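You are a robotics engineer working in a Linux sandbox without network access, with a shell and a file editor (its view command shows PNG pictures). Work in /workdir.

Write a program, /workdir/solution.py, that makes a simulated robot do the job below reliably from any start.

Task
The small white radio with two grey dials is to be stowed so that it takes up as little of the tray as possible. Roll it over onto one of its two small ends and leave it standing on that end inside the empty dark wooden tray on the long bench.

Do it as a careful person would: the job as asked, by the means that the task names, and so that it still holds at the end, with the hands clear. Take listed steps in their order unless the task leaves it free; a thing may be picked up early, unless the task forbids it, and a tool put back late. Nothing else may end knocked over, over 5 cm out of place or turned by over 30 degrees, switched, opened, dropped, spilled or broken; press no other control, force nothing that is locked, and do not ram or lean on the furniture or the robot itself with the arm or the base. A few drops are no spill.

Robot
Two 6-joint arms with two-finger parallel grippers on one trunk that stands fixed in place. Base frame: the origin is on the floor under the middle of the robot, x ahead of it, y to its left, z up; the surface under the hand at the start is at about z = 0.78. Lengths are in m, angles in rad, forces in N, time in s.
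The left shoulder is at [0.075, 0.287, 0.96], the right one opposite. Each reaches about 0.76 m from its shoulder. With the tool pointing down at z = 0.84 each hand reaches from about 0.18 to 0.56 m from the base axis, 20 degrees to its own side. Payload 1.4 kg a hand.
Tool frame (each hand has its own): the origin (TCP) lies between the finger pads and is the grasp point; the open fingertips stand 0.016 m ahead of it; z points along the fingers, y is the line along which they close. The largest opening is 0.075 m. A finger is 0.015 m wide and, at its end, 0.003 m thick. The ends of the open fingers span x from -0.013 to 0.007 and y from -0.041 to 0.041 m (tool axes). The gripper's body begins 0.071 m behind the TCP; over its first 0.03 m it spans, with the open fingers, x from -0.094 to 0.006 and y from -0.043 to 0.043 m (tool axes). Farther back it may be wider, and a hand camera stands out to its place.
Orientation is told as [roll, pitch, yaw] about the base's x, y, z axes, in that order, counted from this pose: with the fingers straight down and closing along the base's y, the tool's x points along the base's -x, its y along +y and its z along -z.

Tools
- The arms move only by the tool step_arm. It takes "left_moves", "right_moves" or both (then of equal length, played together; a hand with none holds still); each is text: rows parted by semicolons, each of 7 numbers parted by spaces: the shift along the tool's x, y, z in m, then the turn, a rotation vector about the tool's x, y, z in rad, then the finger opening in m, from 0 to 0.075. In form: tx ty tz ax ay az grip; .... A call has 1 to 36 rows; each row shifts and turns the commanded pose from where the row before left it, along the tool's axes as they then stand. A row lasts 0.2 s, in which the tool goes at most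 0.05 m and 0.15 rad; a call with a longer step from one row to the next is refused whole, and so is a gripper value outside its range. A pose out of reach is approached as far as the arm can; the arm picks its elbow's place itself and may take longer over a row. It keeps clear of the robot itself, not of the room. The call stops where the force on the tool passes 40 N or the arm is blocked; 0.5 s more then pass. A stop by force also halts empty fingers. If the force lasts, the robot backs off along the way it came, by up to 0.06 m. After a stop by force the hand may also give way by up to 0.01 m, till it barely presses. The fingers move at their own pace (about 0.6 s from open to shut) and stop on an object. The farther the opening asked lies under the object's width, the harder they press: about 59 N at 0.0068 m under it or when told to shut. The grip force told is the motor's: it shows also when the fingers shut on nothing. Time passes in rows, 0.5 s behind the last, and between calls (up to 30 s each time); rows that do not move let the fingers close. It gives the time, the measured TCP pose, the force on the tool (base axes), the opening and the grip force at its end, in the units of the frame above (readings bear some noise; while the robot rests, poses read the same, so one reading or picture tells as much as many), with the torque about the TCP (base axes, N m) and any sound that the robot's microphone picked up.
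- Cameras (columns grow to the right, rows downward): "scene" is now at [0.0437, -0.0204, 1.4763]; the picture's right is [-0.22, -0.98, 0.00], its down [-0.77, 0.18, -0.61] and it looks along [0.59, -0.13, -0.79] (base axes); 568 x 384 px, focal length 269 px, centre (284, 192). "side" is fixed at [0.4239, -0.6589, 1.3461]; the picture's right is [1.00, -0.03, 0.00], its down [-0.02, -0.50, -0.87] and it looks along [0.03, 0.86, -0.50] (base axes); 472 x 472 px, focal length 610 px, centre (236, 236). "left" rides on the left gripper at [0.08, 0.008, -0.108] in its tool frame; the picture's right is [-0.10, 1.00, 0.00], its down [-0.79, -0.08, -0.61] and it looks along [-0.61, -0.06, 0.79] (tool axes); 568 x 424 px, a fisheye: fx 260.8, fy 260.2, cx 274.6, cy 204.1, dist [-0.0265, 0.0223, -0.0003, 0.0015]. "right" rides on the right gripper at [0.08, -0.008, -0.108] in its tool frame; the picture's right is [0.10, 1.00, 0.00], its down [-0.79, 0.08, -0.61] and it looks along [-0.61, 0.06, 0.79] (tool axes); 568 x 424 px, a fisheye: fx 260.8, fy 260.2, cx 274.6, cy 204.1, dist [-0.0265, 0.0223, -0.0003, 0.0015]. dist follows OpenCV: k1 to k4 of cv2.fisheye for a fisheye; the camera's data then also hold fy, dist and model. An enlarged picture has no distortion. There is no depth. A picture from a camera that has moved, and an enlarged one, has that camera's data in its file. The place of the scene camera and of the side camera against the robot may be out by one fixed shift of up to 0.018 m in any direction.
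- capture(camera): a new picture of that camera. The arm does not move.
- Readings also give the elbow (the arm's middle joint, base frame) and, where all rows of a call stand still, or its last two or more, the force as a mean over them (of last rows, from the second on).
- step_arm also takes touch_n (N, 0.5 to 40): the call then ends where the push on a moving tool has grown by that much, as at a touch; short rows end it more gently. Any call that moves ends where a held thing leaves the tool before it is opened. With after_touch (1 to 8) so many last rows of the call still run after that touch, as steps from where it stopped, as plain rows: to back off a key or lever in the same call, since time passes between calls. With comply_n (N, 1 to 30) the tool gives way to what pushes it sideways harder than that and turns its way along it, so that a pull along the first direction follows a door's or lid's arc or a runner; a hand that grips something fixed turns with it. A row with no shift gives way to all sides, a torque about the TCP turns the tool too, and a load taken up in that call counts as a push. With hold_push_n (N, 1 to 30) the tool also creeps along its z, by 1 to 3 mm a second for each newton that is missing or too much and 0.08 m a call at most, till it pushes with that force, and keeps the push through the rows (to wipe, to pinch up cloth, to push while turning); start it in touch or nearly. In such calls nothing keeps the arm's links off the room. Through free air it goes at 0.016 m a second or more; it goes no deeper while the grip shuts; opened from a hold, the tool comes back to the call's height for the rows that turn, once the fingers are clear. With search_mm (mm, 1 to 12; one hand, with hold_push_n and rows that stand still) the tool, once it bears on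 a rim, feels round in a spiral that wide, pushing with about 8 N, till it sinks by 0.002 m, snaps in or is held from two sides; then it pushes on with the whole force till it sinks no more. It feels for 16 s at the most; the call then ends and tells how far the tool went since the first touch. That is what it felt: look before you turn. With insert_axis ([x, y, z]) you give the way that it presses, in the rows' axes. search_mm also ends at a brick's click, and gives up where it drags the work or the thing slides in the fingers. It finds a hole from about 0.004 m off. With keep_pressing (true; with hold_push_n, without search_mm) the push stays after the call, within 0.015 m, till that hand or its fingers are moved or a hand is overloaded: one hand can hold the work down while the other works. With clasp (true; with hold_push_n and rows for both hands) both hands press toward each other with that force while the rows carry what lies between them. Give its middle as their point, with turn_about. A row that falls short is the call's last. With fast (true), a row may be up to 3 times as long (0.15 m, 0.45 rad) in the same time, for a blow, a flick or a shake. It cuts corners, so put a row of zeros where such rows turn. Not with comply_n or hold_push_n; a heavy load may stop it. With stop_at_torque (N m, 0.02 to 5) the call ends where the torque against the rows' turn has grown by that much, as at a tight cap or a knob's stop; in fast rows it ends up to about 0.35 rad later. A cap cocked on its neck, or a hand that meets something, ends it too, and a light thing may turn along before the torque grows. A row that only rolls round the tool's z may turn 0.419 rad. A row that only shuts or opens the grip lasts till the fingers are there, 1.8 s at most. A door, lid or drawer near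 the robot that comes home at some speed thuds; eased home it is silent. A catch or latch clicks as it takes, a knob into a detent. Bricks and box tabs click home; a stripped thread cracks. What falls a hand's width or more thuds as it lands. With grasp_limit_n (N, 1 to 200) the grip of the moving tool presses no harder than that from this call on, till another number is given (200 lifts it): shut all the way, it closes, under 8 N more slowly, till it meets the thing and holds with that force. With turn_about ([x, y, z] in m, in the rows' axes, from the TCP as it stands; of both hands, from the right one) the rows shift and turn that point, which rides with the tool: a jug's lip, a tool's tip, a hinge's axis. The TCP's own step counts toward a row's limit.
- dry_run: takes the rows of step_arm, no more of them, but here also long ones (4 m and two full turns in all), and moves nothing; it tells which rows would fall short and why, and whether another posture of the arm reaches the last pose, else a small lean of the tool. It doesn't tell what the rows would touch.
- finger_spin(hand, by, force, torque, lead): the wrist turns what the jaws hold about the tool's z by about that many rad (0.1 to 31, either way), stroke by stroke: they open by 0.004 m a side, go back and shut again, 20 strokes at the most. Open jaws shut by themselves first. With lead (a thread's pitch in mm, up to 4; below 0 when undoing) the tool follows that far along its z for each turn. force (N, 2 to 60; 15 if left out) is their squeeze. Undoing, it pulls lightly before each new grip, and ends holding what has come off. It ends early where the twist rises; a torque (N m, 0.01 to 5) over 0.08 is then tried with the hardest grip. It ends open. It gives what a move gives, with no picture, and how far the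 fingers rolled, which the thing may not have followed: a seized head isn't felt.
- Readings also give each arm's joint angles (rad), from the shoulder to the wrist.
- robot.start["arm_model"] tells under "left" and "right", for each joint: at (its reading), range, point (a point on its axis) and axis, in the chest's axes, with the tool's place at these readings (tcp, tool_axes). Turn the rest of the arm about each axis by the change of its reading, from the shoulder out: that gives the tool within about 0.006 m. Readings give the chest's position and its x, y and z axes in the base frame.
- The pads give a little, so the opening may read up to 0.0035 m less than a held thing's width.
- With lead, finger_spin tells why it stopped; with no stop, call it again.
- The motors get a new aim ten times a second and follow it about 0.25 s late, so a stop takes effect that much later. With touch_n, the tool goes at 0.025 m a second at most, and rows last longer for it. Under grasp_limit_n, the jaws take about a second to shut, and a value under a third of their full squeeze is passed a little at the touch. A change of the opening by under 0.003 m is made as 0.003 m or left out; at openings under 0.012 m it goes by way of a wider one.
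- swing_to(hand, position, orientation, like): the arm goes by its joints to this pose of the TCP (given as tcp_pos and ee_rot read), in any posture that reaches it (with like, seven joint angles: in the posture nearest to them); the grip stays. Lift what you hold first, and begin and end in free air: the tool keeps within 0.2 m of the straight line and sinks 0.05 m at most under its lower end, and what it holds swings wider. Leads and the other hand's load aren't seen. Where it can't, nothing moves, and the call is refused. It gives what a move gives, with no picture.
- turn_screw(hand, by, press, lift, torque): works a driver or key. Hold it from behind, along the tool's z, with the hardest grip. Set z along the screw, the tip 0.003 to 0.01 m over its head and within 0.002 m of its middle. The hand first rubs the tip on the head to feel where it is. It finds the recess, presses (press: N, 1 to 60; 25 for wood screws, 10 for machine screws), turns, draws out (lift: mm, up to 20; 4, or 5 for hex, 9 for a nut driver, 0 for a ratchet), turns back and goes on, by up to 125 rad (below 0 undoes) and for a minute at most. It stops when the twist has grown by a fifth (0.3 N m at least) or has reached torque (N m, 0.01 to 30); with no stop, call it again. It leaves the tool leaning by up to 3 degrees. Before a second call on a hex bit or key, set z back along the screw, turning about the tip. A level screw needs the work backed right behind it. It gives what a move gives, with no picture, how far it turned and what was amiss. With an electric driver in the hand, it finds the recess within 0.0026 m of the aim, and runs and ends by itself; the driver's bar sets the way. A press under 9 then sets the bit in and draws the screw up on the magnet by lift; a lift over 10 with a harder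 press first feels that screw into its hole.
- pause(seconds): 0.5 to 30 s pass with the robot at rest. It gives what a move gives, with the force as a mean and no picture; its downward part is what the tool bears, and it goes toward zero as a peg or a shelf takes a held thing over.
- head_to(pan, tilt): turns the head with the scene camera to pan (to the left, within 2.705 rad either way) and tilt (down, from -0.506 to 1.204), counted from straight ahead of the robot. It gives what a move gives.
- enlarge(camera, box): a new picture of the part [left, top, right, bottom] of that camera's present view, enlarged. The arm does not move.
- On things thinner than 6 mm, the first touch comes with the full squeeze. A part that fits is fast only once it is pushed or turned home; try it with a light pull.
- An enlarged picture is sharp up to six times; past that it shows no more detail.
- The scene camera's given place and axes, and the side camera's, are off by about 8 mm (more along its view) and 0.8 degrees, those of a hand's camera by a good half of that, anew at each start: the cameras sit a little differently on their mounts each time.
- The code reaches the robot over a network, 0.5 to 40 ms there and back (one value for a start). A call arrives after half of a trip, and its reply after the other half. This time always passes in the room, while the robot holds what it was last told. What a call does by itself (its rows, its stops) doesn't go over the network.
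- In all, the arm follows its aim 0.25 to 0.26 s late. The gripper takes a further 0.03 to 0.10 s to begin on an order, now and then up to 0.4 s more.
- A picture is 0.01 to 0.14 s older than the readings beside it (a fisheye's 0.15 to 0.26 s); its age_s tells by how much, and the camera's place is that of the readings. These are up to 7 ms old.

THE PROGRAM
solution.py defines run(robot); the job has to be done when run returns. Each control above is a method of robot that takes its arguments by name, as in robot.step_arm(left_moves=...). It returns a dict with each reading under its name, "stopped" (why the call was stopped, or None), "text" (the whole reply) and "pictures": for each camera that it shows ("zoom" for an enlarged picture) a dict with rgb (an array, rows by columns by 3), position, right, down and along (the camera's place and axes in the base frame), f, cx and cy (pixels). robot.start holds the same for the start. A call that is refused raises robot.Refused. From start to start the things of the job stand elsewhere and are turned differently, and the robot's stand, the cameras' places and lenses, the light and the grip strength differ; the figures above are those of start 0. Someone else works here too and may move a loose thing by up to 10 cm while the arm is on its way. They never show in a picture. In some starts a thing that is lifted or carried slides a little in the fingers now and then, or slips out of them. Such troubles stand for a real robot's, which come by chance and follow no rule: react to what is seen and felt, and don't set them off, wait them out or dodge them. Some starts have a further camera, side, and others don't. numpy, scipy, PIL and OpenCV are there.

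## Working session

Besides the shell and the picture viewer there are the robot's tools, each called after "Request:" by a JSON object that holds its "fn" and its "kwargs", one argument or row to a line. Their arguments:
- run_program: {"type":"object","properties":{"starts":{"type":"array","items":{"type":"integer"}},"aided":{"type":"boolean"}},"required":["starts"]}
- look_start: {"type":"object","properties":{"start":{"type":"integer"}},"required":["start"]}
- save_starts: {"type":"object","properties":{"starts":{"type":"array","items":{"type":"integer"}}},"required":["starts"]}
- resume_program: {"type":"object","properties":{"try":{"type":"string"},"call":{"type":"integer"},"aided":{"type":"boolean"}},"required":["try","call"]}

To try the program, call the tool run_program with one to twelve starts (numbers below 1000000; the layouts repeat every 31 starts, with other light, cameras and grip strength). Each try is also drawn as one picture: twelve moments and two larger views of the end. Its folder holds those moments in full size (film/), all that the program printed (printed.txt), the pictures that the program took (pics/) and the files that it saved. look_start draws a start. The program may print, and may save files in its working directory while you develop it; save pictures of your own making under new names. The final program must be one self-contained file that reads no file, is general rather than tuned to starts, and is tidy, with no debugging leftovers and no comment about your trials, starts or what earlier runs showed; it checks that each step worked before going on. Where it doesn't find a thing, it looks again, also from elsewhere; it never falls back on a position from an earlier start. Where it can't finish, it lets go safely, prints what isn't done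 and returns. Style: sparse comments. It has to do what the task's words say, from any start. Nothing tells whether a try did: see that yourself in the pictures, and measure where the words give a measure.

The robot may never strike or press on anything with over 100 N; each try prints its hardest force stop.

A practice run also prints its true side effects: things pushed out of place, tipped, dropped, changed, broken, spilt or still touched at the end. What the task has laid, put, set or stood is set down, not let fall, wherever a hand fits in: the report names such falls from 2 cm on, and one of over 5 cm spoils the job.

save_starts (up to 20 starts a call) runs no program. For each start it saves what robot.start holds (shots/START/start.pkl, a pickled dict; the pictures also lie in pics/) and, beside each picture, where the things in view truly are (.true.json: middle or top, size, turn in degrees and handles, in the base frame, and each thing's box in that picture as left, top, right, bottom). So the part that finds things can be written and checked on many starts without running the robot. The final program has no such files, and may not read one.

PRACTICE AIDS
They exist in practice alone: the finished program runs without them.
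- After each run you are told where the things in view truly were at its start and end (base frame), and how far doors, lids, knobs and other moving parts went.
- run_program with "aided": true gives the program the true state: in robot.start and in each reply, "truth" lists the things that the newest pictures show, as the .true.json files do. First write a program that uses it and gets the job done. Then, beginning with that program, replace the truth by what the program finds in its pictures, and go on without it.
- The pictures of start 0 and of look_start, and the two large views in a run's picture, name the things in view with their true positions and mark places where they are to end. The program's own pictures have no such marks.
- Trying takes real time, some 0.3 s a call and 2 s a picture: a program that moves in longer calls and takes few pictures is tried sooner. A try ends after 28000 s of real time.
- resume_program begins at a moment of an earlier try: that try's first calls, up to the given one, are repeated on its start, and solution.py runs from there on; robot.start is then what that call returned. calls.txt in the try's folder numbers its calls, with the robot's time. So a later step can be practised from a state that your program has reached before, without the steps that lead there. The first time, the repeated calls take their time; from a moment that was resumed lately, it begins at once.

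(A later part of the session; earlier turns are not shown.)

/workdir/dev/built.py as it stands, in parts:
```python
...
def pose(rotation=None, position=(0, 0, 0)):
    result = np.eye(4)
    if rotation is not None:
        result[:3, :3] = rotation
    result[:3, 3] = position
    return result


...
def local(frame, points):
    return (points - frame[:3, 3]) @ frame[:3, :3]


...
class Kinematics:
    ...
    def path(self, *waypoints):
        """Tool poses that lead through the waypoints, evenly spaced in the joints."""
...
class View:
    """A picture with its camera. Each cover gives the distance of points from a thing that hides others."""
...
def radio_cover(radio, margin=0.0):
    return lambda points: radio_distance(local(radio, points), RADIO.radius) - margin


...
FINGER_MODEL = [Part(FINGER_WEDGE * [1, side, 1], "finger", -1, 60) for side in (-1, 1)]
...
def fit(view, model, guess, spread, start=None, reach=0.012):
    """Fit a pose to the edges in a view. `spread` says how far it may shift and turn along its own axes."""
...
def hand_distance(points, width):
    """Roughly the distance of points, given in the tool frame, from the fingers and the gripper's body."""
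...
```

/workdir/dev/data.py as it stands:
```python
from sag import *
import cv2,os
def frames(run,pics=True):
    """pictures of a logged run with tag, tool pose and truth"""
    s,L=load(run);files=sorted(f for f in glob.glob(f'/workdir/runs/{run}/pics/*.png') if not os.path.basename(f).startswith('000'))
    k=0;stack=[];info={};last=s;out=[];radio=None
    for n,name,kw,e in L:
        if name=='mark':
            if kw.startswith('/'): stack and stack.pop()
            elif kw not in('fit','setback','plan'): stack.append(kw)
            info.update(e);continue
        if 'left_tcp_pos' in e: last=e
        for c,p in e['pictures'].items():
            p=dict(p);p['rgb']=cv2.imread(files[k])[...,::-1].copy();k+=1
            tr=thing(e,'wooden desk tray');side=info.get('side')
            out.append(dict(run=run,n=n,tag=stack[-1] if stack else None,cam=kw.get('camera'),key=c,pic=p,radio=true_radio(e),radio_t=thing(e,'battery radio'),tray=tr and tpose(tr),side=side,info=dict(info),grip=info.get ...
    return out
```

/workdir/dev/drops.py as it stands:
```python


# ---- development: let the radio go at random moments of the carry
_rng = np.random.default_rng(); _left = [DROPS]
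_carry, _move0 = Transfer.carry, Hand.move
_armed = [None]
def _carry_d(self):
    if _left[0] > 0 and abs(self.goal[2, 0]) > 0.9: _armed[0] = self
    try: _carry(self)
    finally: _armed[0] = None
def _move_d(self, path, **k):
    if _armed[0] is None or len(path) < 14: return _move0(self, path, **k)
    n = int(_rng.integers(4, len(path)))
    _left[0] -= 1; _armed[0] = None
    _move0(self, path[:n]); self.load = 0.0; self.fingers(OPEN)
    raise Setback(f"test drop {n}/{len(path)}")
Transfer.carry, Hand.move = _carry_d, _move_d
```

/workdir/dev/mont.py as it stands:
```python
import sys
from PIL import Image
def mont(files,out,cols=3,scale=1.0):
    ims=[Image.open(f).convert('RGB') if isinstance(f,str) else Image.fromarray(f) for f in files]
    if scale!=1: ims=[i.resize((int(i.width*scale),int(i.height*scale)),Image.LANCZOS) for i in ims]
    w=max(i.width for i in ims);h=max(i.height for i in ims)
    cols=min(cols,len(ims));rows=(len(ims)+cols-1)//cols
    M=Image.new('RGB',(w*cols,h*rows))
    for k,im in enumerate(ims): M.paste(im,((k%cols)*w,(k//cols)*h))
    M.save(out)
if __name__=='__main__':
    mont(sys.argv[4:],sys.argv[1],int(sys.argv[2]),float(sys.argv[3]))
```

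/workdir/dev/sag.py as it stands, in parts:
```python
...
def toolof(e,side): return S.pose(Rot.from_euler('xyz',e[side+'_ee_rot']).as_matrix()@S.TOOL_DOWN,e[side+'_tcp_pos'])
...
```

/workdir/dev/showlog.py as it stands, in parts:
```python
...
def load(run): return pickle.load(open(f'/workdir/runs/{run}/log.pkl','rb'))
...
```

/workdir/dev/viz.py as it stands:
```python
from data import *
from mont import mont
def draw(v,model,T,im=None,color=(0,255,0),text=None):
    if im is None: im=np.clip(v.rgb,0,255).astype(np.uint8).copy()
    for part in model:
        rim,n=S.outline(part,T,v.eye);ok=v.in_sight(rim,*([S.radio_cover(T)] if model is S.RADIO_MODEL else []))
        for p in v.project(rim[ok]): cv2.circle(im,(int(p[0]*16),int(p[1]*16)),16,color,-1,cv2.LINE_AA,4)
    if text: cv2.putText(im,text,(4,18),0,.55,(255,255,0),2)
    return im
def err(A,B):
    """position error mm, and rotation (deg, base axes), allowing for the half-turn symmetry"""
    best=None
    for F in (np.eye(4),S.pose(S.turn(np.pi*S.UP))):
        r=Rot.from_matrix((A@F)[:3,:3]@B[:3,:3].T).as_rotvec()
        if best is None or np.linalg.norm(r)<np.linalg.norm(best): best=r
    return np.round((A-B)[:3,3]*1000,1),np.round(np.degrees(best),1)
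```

Request:
{"fn": "run_program", "kwargs": {
  "starts": [23,2,3,21],
  "aided": true
}}

```text
start 23: the program ran to its end; ended at 69 s after 46 calls; force stops 0; side effects: none; picture: runs/022_start23/film.png
truly, at the start (base frame, m): battery radio middle [0.587, -0.161, 0.815], turned -33.0 degrees; wooden desk tray middle [0.334, 0.038, 0.807], turned 173.0 degrees; battery radio volume dial middle [0.558, -0.145, 0.858], turned to -0.0 degrees (shut 0.0, open 240.0); taxi receipt middle [0.52, 0.33, 0.781], its own corners [[0.48, 0.362, 0.78], [0.475, 0.306, 0.78], [0.56, 0.298, 0.78], [0.565, 0.355, 0.78]], 100% lying open; visitor badge middle [0.51, -0.33, 0.78], turned -87.0 degrees; battery radio tuning dial middle [0.613, -0.181, 0.858], turned to -0.0 degrees (shut 0.0, open 270.0); top bench drawer near the plant middle [0.438, 0.28, 0.64], slid to 0.0 (shut 0.0, open 0.39); postal scale tare key middle [0.502, -0.545, 0.81], slid to -0.0 (shut 0.0, open 0.002); postal scale middle [0.58, -0.49, 0.799], turned -90.0 degrees
truly, at the end (base frame, m): battery radio middle [0.316, 0.083, 0.859], turned 81.0 degrees; wooden desk tray middle [0.334, 0.038, 0.807], turned 173.0 degrees; postal scale tare key middle [0.502, -0.545, 0.81], slid to -0.0 (shut 0.0, open 0.002); visitor badge middle [0.51, -0.33, 0.78], turned -87.0 degrees; taxi receipt middle [0.52, 0.33, 0.781], its own corners [[0.48, 0.362, 0.78], [0.475, 0.306, 0.78], [0.56, 0.298, 0.78], [0.565, 0.355, 0.78]], 100% lying open; postal scale middle [0.58, -0.49, 0.799], turned -90.0 degrees; battery radio volume dial middle [0.333, 0.043, 0.892], turned to 0.0 degrees (shut 0.0, open 240.0); plant leaf middle [0.2, 0.831, 0.917], turned to -0.1 degrees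 (shut -40.0, open 40.0); battery radio tuning dial middle [0.333, 0.043, 0.826], turned to 0.0 degrees (shut 0.0, open 270.0); top bench drawer near the plant middle [0.438, 0.28, 0.64], slid to 0.0 (shut 0.0, open 0.39)
truly, parts that move: battery radio volume dial turns from 0 (shut) to 240 (open) degrees: -0 at the start, -0 to -0 on the way, 0 at the end; battery radio tuning dial turns from 0 (shut) to 270 (open) degrees: -0 at the start, -0 to -0 on the way, 0 at the end; top bench drawer near the plant slides from 0 (shut) to 390 (open) mm: 0 at the start, 0 to 0 on the way, 0 at the end; postal scale tare key slides from 0 (shut) to 2 (open) mm: -0 at the start, -0 to -0 on the way, -0 at the end; plant leaf turns from -40 (shut) to 40 (open) degrees: -0.1 at the start, -0.1 to -0.1 on the way, -0.1 at the end; label printer print key slides from 0 (shut) to 2 (open) mm: -0 at the start, -0 to -0 on the way, -0 at the end; two-hole punch lever turns from 0 (shut) to 50 (open) degrees: -0 at the start, -0 to -0 on the way, -0 at the end; label printer lid turns from 0 (shut) to 95 (open) degrees: -0 at the start, -0 to -0 on the way, -0 at the end
Done: the radio stands on its end inside the tray.

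start 2: the program ran to its end; ended at 78 s after 45 calls; force stops 0; side effects: none; picture: runs/022_start2/film.png
truly, at the start (base frame, m): battery radio middle [0.494, -0.135, 0.815], turned 102.0 degrees; wooden desk tray middle [0.311, 0.118, 0.807], turned -87.0 degrees; battery radio volume dial middle [0.504, -0.166, 0.858], turned to 0.0 degrees (shut 0.0, open 240.0); battery radio tuning dial middle [0.49, -0.102, 0.858], turned to 0.0 degrees (shut 0.0, open 270.0); visitor badge middle [0.51, -0.28, 0.78], turned -87.0 degrees; postal scale tare key middle [0.502, -0.495, 0.81], slid to -0.0 (shut 0.0, open 0.002)
truly, at the end (base frame, m): battery radio middle [0.258, 0.162, 0.859], turned 10.0 degrees; wooden desk tray middle [0.311, 0.118, 0.807], turned -87.0 degrees; postal scale tare key middle [0.502, -0.495, 0.81], slid to -0.0 (shut 0.0, open 0.002); battery radio volume dial middle [0.284, 0.127, 0.892], turned to 0.0 degrees (shut 0.0, open 240.0); taxi receipt middle [0.52, 0.38, 0.781], its own corners [[0.48, 0.412, 0.78], [0.475, 0.356, 0.78], [0.56, 0.348, 0.78], [0.565, 0.405, 0.78]], 100% lying open; battery radio tuning dial middle [0.284, 0.127, 0.826], turned to 0.0 degrees (shut 0.0, open 270.0); visitor badge middle [0.51, -0.28, 0.78], turned -87.0 degrees; postal scale middle [0.58, -0.44, 0.799], turned -90.0 degrees; top bench drawer near the plant middle [0.438, 0.33, 0.64], slid to 0.0 (shut 0.0, open 0.39)
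truly, parts that move: battery radio volume dial turns from 0 (shut) to 240 (open) degrees: 0 at the start, 0 to 0 on the way, 0 at the end; battery radio tuning dial turns from 0 (shut) to 270 (open) degrees: 0 at the start, 0 to 0 on the way, 0 at the end; postal scale tare key slides from 0 (shut) to 2 (open) mm: -0 at the start, -0 to -0 on the way, -0 at the end; top bench drawer near the plant slides from 0 (shut) to 390 (open) mm: 0 at the start, 0 to 0 on the way, 0 at the end; label printer print key slides from 0 (shut) to 2 (open) mm: -0 at the start, -0 to -0 on the way, -0 at the end; label printer lid turns from 0 (shut) to 95 (open) degrees: -0 at the start, -0 to -0 on the way, -0 at the end
Done: the radio stands on its end inside the tray.

start 3: the program ran to its end; ended at 131 s after 81 calls; force stops 0; side effects: none; picture: runs/022_start3/film.png
truly, at the start (base frame, m): battery radio middle [0.58, -0.039, 0.815], turned 176.0 degrees; wooden desk tray middle [0.45, 0.15, 0.807], turned 90.0 degrees; battery radio tuning dial middle [0.547, -0.033, 0.858], turned to 0.0 degrees (shut 0.0, open 270.0); visitor badge middle [0.51, -0.28, 0.78], turned -87.0 degrees; battery radio volume dial middle [0.613, -0.039, 0.858], turned to 0.0 degrees (shut 0.0, open 240.0)
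truly, at the end (base frame, m): battery radio middle [0.453, 0.131, 0.859], turned 94.0 degrees; wooden desk tray middle [0.45, 0.15, 0.807], turned 90.0 degrees; postal scale tare key middle [0.502, -0.495, 0.81], slid to -0.0 (shut 0.0, open 0.002); battery radio tuning dial middle [0.451, 0.175, 0.892], turned to 0.0 degrees (shut 0.0, open 270.0); taxi receipt middle [0.52, 0.38, 0.781], its own corners [[0.48, 0.412, 0.78], [0.475, 0.355, 0.78], [0.56, 0.348, 0.78], [0.565, 0.405, 0.78]], 100% lying open; battery radio volume dial middle [0.451, 0.175, 0.826], turned to 0.0 degrees (shut 0.0, open 240.0); visitor badge middle [0.51, -0.28, 0.78], turned -87.0 degrees; postal scale middle [0.58, -0.44, 0.799], turned -90.0 degrees; top bench drawer near the plant middle [0.438, 0.33, 0.64], slid to 0.0 (shut 0.0, open 0.39)
truly, parts that move: battery radio tuning dial turns from 0 (shut) to 270 (open) degrees: 0 at the start, 0 to 0 on the way, 0 at the end; battery radio volume dial turns from 0 (shut) to 240 (open) degrees: 0 at the start, 0 to 0 on the way, 0 at the end; top bench drawer near the plant slides from 0 (shut) to 390 (open) mm: 0 at the start, 0 to 0 on the way, 0 at the end; postal scale tare key slides from 0 (shut) to 2 (open) mm: -0 at the start, -0 to -0 on the way, -0 at the end; two-hole punch lever turns from 0 (shut) to 50 (open) degrees: -0 at the start, -0 to -0 on the way, -0 at the end; label printer print key slides from 0 (shut) to 2 (open) mm: -0 at the start, -0 to -0 on the way, -0 at the end; heavy stapler lever turns from 0 (shut) to 50 (open) degrees: -0 at the start, -0 to -0 on the way, -0 at the end; middle bench drawer near the plant slides from 0 (shut) to 390 (open) mm: 0 at the start, 0 to 0 on the way, 0 at the end
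Done: the radio stands on its end inside the tray.

start 21: the program ran to its end; ended at 73 s after 43 calls; force stops 0; side effects: none; picture: runs/022_start21/film.png
truly, at the start (base frame, m): battery radio middle [0.558, -0.148, 0.815], turned 17.0 degrees; wooden desk tray middle [0.381, 0.074, 0.807], turned -94.0 degrees; battery radio volume dial middle [0.527, -0.16, 0.858], turned to 0.0 degrees (shut 0.0, open 240.0); battery radio tuning dial middle [0.59, -0.141, 0.858], turned to 0.0 degrees (shut 0.0, open 270.0); visitor badge middle [0.51, -0.33, 0.78], turned -87.0 degrees; taxi receipt middle [0.52, 0.33, 0.781], its own corners [[0.48, 0.362, 0.78], [0.475, 0.306, 0.78], [0.56, 0.298, 0.78], [0.565, 0.355, 0.78]], 100% lying open
truly, at the end (base frame, m): battery radio middle [0.404, 0.02, 0.859], turned 32.0 degrees; wooden desk tray middle [0.381, 0.074, 0.807], turned -94.0 degrees; postal scale tare key middle [0.502, -0.545, 0.81], slid to -0.0 (shut 0.0, open 0.002); visitor badge middle [0.51, -0.33, 0.78], turned -87.0 degrees; taxi receipt middle [0.52, 0.33, 0.781], its own corners [[0.48, 0.362, 0.78], [0.475, 0.306, 0.78], [0.56, 0.298, 0.78], [0.565, 0.355, 0.78]], 100% lying open; postal scale middle [0.58, -0.49, 0.799], turned -90.0 degrees; battery radio volume dial middle [0.365, 0.038, 0.892], turned to 0.0 degrees (shut 0.0, open 240.0); top bench drawer near the plant middle [0.438, 0.28, 0.64], slid to 0.0 (shut 0.0, open 0.39); battery radio tuning dial middle [0.365, 0.038, 0.826], turned to 0.0 degrees (shut 0.0, open 270.0)
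truly, parts that move: battery radio volume dial turns from 0 (shut) to 240 (open) degrees: 0 at the start, 0 to 0 on the way, 0 at the end; battery radio tuning dial turns from 0 (shut) to 270 (open) degrees: 0 at the start, 0 to 0 on the way, 0 at the end; top bench drawer near the plant slides from 0 (shut) to 390 (open) mm: 0 at the start, 0 to 0 on the way, 0 at the end; postal scale tare key slides from 0 (shut) to 2 (open) mm: -0 at the start, -0 to -0 on the way, -0 at the end; label printer print key slides from 0 (shut) to 2 (open) mm: -0 at the start, -0 to -0 on the way, -0 at the end; two-hole punch lever turns from 0 (shut) to 50 (open) degrees: -0 at the start, -0 to -0 on the way, -0 at the end; label printer lid turns from 0 (shut) to 95 (open) degrees: -0 at the start, -0 to -0 on the way, -0 at the end; plant leaf turns from -40 (shut) to 40 (open) degrees: -0.1 at the start, -0.1 to -0.1 on the way, -0.1 at the end
Done: the radio stands on its end inside the tray.
```

```bash
cd /workdir/dev; python rep.py -f 022_start23 022_start2 022_start3 022_start21 | grep -v "sight_radio\|fit radio" | cut -c1-130 | awk '$1=="==" || $1>=18 || /plan/'; cat acc.py | head -20
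```

```text
== 022_start23
   5 plan right lean 30 off 0.0 ease 0.84 goal [0.315, 0.088, 0.859] cam up True
       19 true radio [0.587, -0.161, 0.815] tilt 0 foot 0.78 in tool [0.012, -0.001, -0.008] w 0.075
     19 grasp t 26.0 off [0.004, 0.008]
       25 true radio [0.585, -0.163, 0.926] tilt 4 foot 0.886 in tool [0.013, -0.003, -0.007] w 0.0598
       25 grip [0.005, 0.001, 0.006] lean 31
     25 cross t 33.5 off [0.001, 0.005]
       29 true radio [0.281, 0.091, 0.92] tilt 7 foot 0.876 in tool [0.015, 0.001, -0.004] w 0.0598
       29 grip [0.007, 0.0, 0.007] lean 28
       29 fit tray [0.39] [0.37] [0.341, 0.039, 0.798]
       29 /sight_tray bias rot [ 1.3  1.6 -4.4] goal [0.29, 0.091, 0.859]
     29 roll t 40.1 off [0.005, 0.009]
       32 true radio [0.324, 0.085, 0.899] tilt 91 foot 0.821 in tool [0.013, -0.008, -0.001] w 0.0598
       32 grip [0.006, -0.0, 0.007] lean 28
       32 fit tray [0.44] [0.37] [0.329, 0.039, 0.798]
       32 /sight_tray bias rot [-0.1  3.2 -1.2] goal [0.315, 0.088, 0.859]
     32 touch_down t 47.3 off [0.009, 0.032]
       39 true radio [0.314, 0.083, 0.86] tilt 91 foot 0.784 in tool [0.012, -0.006, -0.003] w 0.0598
       39 grip [0.006, -0.001, 0.007] lean 27
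       39 fit tray [0.54] [0.47] [0.331, 0.041, 0.797]
       39 /sight_tray bias rot [-1.2  3.9 -0.9] goal [0.315, 0.088, 0.859]
     39 withdraw t 54.7 off [0.001, 0.012]
   45 true radio [0.316, 0.083, 0.859] yaw 81.0 tilt 90 tray [0.334, 0.038]
   46 survey radio [0.316, 0.081, 0.859] up [-1.  0.  0.] tray [0.334, 0.036]
== 022_start2
   5 plan right lean 30 off 0.0 ease 0.84 goal [0.291, 0.167, 0.859] cam up True
       18 true radio [0.494, -0.135, 0.815] tilt 0 foot 0.78 in tool [0.005, -0.001, -0.0] w 0.075
     18 grasp t 31.2 off [0.001, 0.008]
       23 true radio [0.492, -0.135, 0.917] tilt 1 foot 0.881 in tool [0.005, -0.0, 0.001] w 0.0597
       23 grip [0.003, -0.001, 0.004] lean 30
     23 cross t 37.3 off [0.001, 0.003]
       27 true radio [0.264, 0.168, 0.922] tilt 5 foot 0.883 in tool [0.003, -0.002, 0.006] w 0.0597
       27 grip [0.003, -0.001, 0.003] lean 31
       27 fit tray [0.31] [0.26] [0.308, 0.114, 0.81]
       27 /sight_tray bias rot [-0.7  1.7 -0.5] goal [0.266, 0.166, 0.859]
     27 roll t 43.7 off [0.007, 0.011]
       31 true radio [0.253, 0.164, 0.891] tilt 89 foot 0.815 in tool [0.003, -0.003, 0.007] w 0.0597
       31 grip [0.004, 0.001, 0.003] lean 31
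       31 fit tray [0.52] [0.51] [0.313, 0.116, 0.808]
       31 /sight_tray bias rot [-0.8  1.9 -0.3] goal [0.266, 0.166, 0.859]
     31 touch_down t 55.7 off [0.002, 0.011]
       38 true radio [0.257, 0.163, 0.86] tilt 89 foot 0.784 in tool [0.005, -0.003, 0.005] w 0.0597
       38 grip [0.003, 0.0, 0.003] lean 30
       38 fit tray [0.52] [0.52] [0.313, 0.117, 0.807]
       38 /sight_tray bias rot [-1.   1.8 -0.4] goal [0.266, 0.166, 0.859]
     38 withdraw t 62.7 off [0.002, 0.01]
   44 true radio [0.258, 0.162, 0.859] yaw 10.0 tilt 90 tray [0.311, 0.118]
   45 survey radio [0.264, 0.162, 0.859] up [-1. -0. -0.] tray [0.318, 0.118]
== 022_start3
   5 plan right lean 20 off 0.0 ease 0.44 goal [0.49, -0.08, 0.815] cam up False
       18 true radio [0.58, -0.039, 0.815] tilt 0 foot 0.78 in tool [0.015, -0.009, 0.01] w 0.0749
     18 grasp t 35.7 off [0.002, 0.004]
       24 true radio [0.58, -0.036, 0.915] tilt 8 foot 0.87 in tool [0.019, -0.006, 0.013] w 0.0605
       24 grip [0.009, 0.0, 0.005] lean 28
     24 cross t 43.0 off [0.002, 0.006]
     27 roll t 48.5 off [0.005, 0.008]
       30 true radio [0.491, -0.086, 0.913] tilt 1 foot 0.877 in tool [0.015, -0.006, 0.011] w 0.0605
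       30 grip [0.009, 0.0, 0.005] lean 28
     30 touch_down t 52.2 off [0.008, 0.026]
     36 withdraw t 61.0 off [0.005, 0.024]
   42 true radio [0.492, -0.084, 0.815] yaw 174.0 tilt 0 tray [0.45, 0.15]
   43 survey radio [0.493, -0.083, 0.815] up [-0.  0.  1.] tray [0.45, 0.15]
   43 plan left lean 45 off 0.02 ease 0.91 goal [0.451, 0.125, 0.859] cam up True
       46 true radio [0.492, -0.084, 0.815] tilt 0 foot 0.78 in tool [0.022, 0.002, 0.134] w 0.0749
       49 true radio [0.492, -0.084, 0.815] tilt 0 foot 0.78 in tool [-0.002, 0.019, 0.116] w 0.0749
       52 true radio [0.492, -0.084, 0.815] tilt 0 foot 0.78 in tool [-0.002, 0.019, 0.084] w 0.0749
       55 true radio [0.492, -0.084, 0.815] tilt 0 foot 0.78 in tool [-0.001, 0.016, 0.027] w 0.0749
     55 grasp t 92.0 off [0.002, 0.008]
       60 true radio [0.493, -0.087, 0.904] tilt 1 foot 0.869 in tool [0.001, 0.014, 0.03] w 0.0598
       60 grip [-0.005, 0.0, 0.016] lean 46
     60 cross t 98.2 off [0.003, 0.003]
       64 true radio [0.456, 0.131, 0.904] tilt 1 foot 0.869 in tool [-0.001, 0.008, 0.027] w 0.0598
       64 grip [-0.005, 0.0, 0.017] lean 46
       64 fit tray [0.41] [0.38] [0.452, 0.141, 0.818]
       64 /sight_tray bias rot [-0.9 -2.6 -1. ] goal [0.451, 0.125, 0.859]
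     64 roll t 103.8 off [0.003, 0.007]
       67 true radio [0.452, 0.121, 0.902] tilt 89 foot 0.826 in tool [-0.012, -0.001, 0.017] w 0.0598
       67 grip [-0.004, -0.001, 0.016] lean 46
       67 fit tray [0.42] [0.42] [0.456, 0.146, 0.815]
       67 /sight_tray bias rot [-0.1 -4.1 -1.3] goal [0.451, 0.125, 0.859]
     67 touch_down t 111.1 off [0.007, 0.03]
       74 true radio [0.453, 0.128, 0.86] tilt 88 foot 0.784 in tool [-0.012, -0.002, 0.016] w 0.0598
       74 grip [-0.003, -0.001, 0.016] lean 46
       74 fit tray [0.7] [0.7] [0.452, 0.146, 0.813]
       74 /sight_tray bias rot [ 0.1 -4.1 -1.5] goal [0.451, 0.125, 0.859]
     74 withdraw t 118.2 off [0.001, 0.013]
   80 true radio [0.453, 0.131, 0.859] yaw 94.0 tilt 90 tray [0.45, 0.15]
   81 survey radio [0.454, 0.132, 0.859] up [ 1. -0.  0.] tray [0.45, 0.15]
== 022_start21
   5 plan right lean 50 off -0.02 ease 0.82 goal [0.395, 0.085, 0.859] cam up True
       20 true radio [0.562, -0.149, 0.905] tilt 0 foot 0.87 in tool [0.01, -0.004, 0.019] w 0.0605
       20 grip [-0.005, -0.001, 0.014] lean 46
     20 cross t 34.4 off [0.001, 0.009]
       24 true radio [0.417, 0.022, 0.908] tilt 0 foot 0.873 in tool [0.015, -0.009, 0.016] w 0.0605
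       24 grip [-0.005, -0.001, 0.015] lean 46
       24 fit tray [0.45] [0.31] [0.396, 0.088, 0.819]
   25 true radio [0.417, 0.022, 0.908] yaw 42.0 tilt 0 tray [0.381, 0.074]
       25 fit tray [0.45] [0.31] [0.396, 0.088, 0.819]
       25 /sight_tray bias rot [-0.  -5.6  2.2] goal [0.416, 0.034, 0.859]
     25 roll t 40.1 off [0.004, 0.013]
       28 true radio [0.42, 0.02, 0.9] tilt 94 foot 0.822 in tool [-0.005, 0.015, 0.03] w 0.0605
       28 grip [-0.005, 0.0, 0.015] lean 46
       28 fit tray [0.34] [0.34] [0.375, 0.091, 0.816]
       28 /sight_tray bias rot [-0.9 -2.2  3. ] goal [0.416, 0.034, 0.859]
     28 touch_down t 48.6 off [0.009, 0.029]
       35 true radio [0.404, 0.022, 0.861] tilt 91 foot 0.784 in tool [-0.001, 0.016, 0.029] w 0.0605
       35 grip [-0.005, 0.001, 0.014] lean 45
       35 fit tray [0.52] [0.52] [0.372, 0.092, 0.816]
       35 /sight_tray bias rot [ 0.5 -1.2  4. ] goal [0.416, 0.034, 0.859]
     35 withdraw t 55.8 off [0.0, 0.007]
   42 true radio [0.404, 0.02, 0.859] yaw 32.0 tilt 90 tray [0.381, 0.074]
   43 survey radio [0.42, 0.031, 0.859] up [-1.  0. -0.] tray [0.395, 0.085]
from sag import *
def acc(run):
    s,L=load(run);last=s;side=None;cap=None;fits=[];out=[]
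    for n,name,kw,e in L:
        if name!='mark':
            if 'left_tcp_pos' in e: last=e
            if name=='capture' and kw['camera']==side: cap=e
            continue
        side=e.get('side',side)
        if kw=='fit': fits.append(e)
        if kw=='sight_tray': info=e
        if kw=='/sight_tray' and cap is not None:
            R=true_radio(cap);t=thing(cap,'battery radio')
            if not t: continue
            est=np.linalg.inv(e['bias'])@toolof(last,side)@np.linalg.inv(e['grip']);tr=thing(cap,'wooden desk tray')
            rel=est[:3,3]-info['room_tray'][:3,3]-(np.array(t['centre'])-tr['centre']) if tr else np.zeros(3)
            lean=lambda T:np.degrees(T[:2,0]*np.sign(T[2,0]))
            tf=[f for f in fits if f['model']=='tray'];sg=tf[-1]['sighting'] if tf else (0,[0],[0])
            print(run,n,side[0],'foot %.3f'%t['foot_top_z'][0],'tilt',t['tilt'],'poserr',np.round(rel*1000).astype(int),'lean est',np.round(lean(est),1),'true',np.round(lean(R),1) if R is not None else None,'tray seen %.2f found %.2f'%(sg[1][0],sg[2][0]))
if __name__=='__main__':
```

```bash
cd /workdir/dev; cat > t29.py <<'E'
from viz import *
ims=[]
for run in sys.argv[1:]:
    s,L=load(run);F=[f for f in frames(run) if f['tag']=='sight_tray' and f['key'] in('left','right')]
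    f=F[0];v=S.View(f['pic'])
    fits=[e for n,name,kw,e in L if name=='mark' and kw=='fit' and e['model']=='tray' and n==f['n']]
    i=f['info'];im=draw(v,S.TRAY_MODEL,i['bias']@i['room_tray'],color=(255,0,0))
    im=draw(v,S.TRAY_MODEL,fits[0]['sighting'][0],im,text=f"{run} {f['n']}")
    ims.append(im); ims.append((v.maps['tray']*255).astype(np.uint8))
mont(ims,'/workdir/pics/a.png',4,0.8)
E
python t29.py 022_start21 022_start23 022_start2 022_start3
```

```text
(no output)
```

View /workdir/pics/a.png

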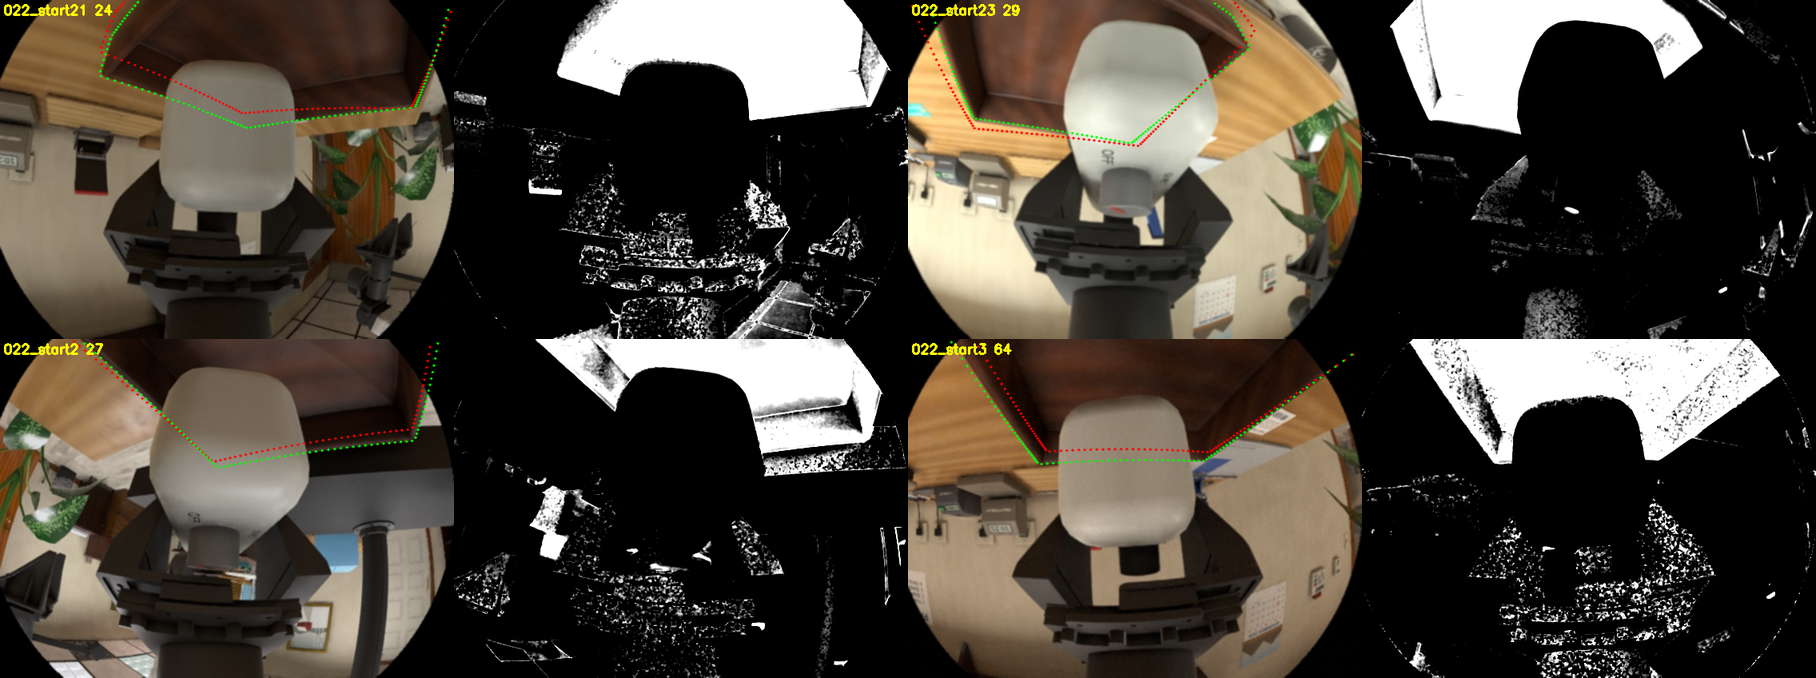

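```bash
cd /workdir/dev; cat > t30.py <<'E'
from viz import *
from S import *
import os
if not os.path.exists('trayset.pkl') or 'new' in sys.argv:
    out=[]
    for d in sorted(glob.glob('/workdir/runs/*/log.pkl')):
        run=d.split('/')[-2]
        if int(run[:3])<14: continue
        s,L=load(run)
        for f in frames(run):
            if f['key'] in('left','right') and f['tag']=='sight_grip' or (f['key'] in('left','right') and f['tag']=='sight_tray'):
                end=[e for n,name,kw,e in L if name=='mark' and kw=='/sight_grip' and n==f['n']]
                if f['tag']!='sight_tray' or not end or not f['radio_t']: continue
                side=f['side'];pic0=dict(s['pictures'][side]);pic0['rgb']=cv2.imread(f'/workdir/runs/{run}/pics/000_{side}.png')[...,::-1].copy();t0=toolof(s,side)
                fg=fit(View(pic0),FINGER_MODEL,t0,[0.005]*3+[1e-4]*3,reach=0.015);slip=local(t0,fg.pose[:3,3])[1]*(fg.found.min()>0.25)
                if f['tray'] is None: continue
                out.append(dict(run=run,n=f['n'],pic=f['pic'],tool=f['tool'],width=f['reply'][side+'_gripper_width'],slip=slip,bias=f['info']['bias'],tray=f['info']['room_tray'],grip=end[0]['grip'],rel=np.array(f['radio_t']['centre'])-f['tray'][:3,3],tilt=f['radio_t']['tilt']))
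    pickle.dump(out,open('trayset.pkl','wb'))
D=pickle.load(open('trayset.pkl','rb'))
def view_of(d):
    tool,width=d['tool'],d['width'];held=tool@np.linalg.inv(d['grip'])
    return View(d['pic'],lambda p:hand_distance(local(tool,p),width),radio_cover(held,.003),correction=-d['slip']*tool[:3,1]),held
if __name__=='__main__':
    m=np.mean([d['pic']['rgb'].mean(-1)>12 for d in D],0);ys,xs=np.nonzero(m<.3)
    for c in((284,212),(274,204)): print(c,np.percentile(np.hypot(xs-c[0],ys-c[1]),[0,1,10]))
    print(set((d['pic']['cx'],d['pic']['cy'],d['pic']['f']) for d in D))
    mont([(m*255).astype(np.uint8)],'/workdir/pics/a.png')
    for d in D[::9]:
        g=d['pic']['rgb'].mean(-1);ys,xs=np.mgrid[:424,:568];r=np.hypot(xs-d['pic']['cx'],ys-d['pic']['cy'])
        print(d['pic']['f'],[int(g[(r>a)&(r<a+4)].mean()) for a in range(264,300,4)])
E
python t30.py
```

```text
(284, 212) [282.4535 283.8045 291.0842]
(274, 204) [294.1649 294.891  297.6995]
{(274.6, 204.1, 260.8)}
260.8 [91, 90, 91, 100, 103, 103, 105, 45, 0]
260.8 [119, 116, 114, 113, 113, 112, 110, 46, 0]
260.8 [140, 136, 134, 131, 130, 131, 133, 64, 0]
260.8 [121, 121, 120, 120, 118, 118, 118, 57, 0]
260.8 [146, 148, 148, 148, 147, 149, 152, 78, 0]
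260.8 [103, 110, 110, 116, 120, 121, 123, 54, 0]
260.8 [62, 60, 59, 61, 62, 60, 60, 26, 0]
```

```bash
cd /workdir; ls; wc -l src/*.py; cat build.sh; ls dev; ls runs | tail
```

```text
build.sh
dev
pics
runs
shots
solution.py
solution_017.py
src
src_v1
src_v2
start0
summ.py
   96 src/a_base.py
   98 src/b_kin.py
  309 src/c_plan.py
  188 src/d1_cam.py
   99 src/d2_find.py
  120 src/e_motion.py
   99 src/f_survey.py
  269 src/g_job.py
 1278 total
#!/bin/bash
cd /workdir
if [ "$1" = final ]; then cat src/*.py > solution.py
elif [ "$1" = drops ]; then cat src/*.py dev/logwrap.py dev/drops.py | sed "s/\[DROPS\]/[$2]/" > solution.py
else cat src/*.py dev/logwrap.py $2 > solution.py; fi
python -m pyflakes solution.py 2>/dev/null; python -c "import ast;ast.parse(open('solution.py').read())"; wc -l solution.py
acc.py
aided1.py
built.py
col.py
common.py
data.py
drops.py
ed.py
g.py
kin0.py
logwrap.py
m.png
m2.png
m3.png
m4.png
m5.png
mkreplay.py
mkset.py
mont.py
mont_a.png
mont_b.png
mont_c.png
mont_d.png
o1.txt
o2.txt
rep.py
sag.py
showlog.py
sight.txt
sightref.pkl
sightset.pkl
t1.py
t10.py
t11.py
t12.py
t13.py
t14.py
t15.py
t16.py
t2.py
t20.py
t21.py
t22.py
t23.py
t24.py
t25.py
t26.py
t27.py
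t28.py
t29.py
t3.py
t30.py
t4.py
t5.py
t6.py
t7.py
t8.py
t9.py
tnone.py
tplan.py
trayset.pkl
troute.py
tsight.py
viz.py
017_start29
017_start30
018_start23
019_start23
020_start23
021_start16
022_start2
022_start21
022_start23
022_start3
```

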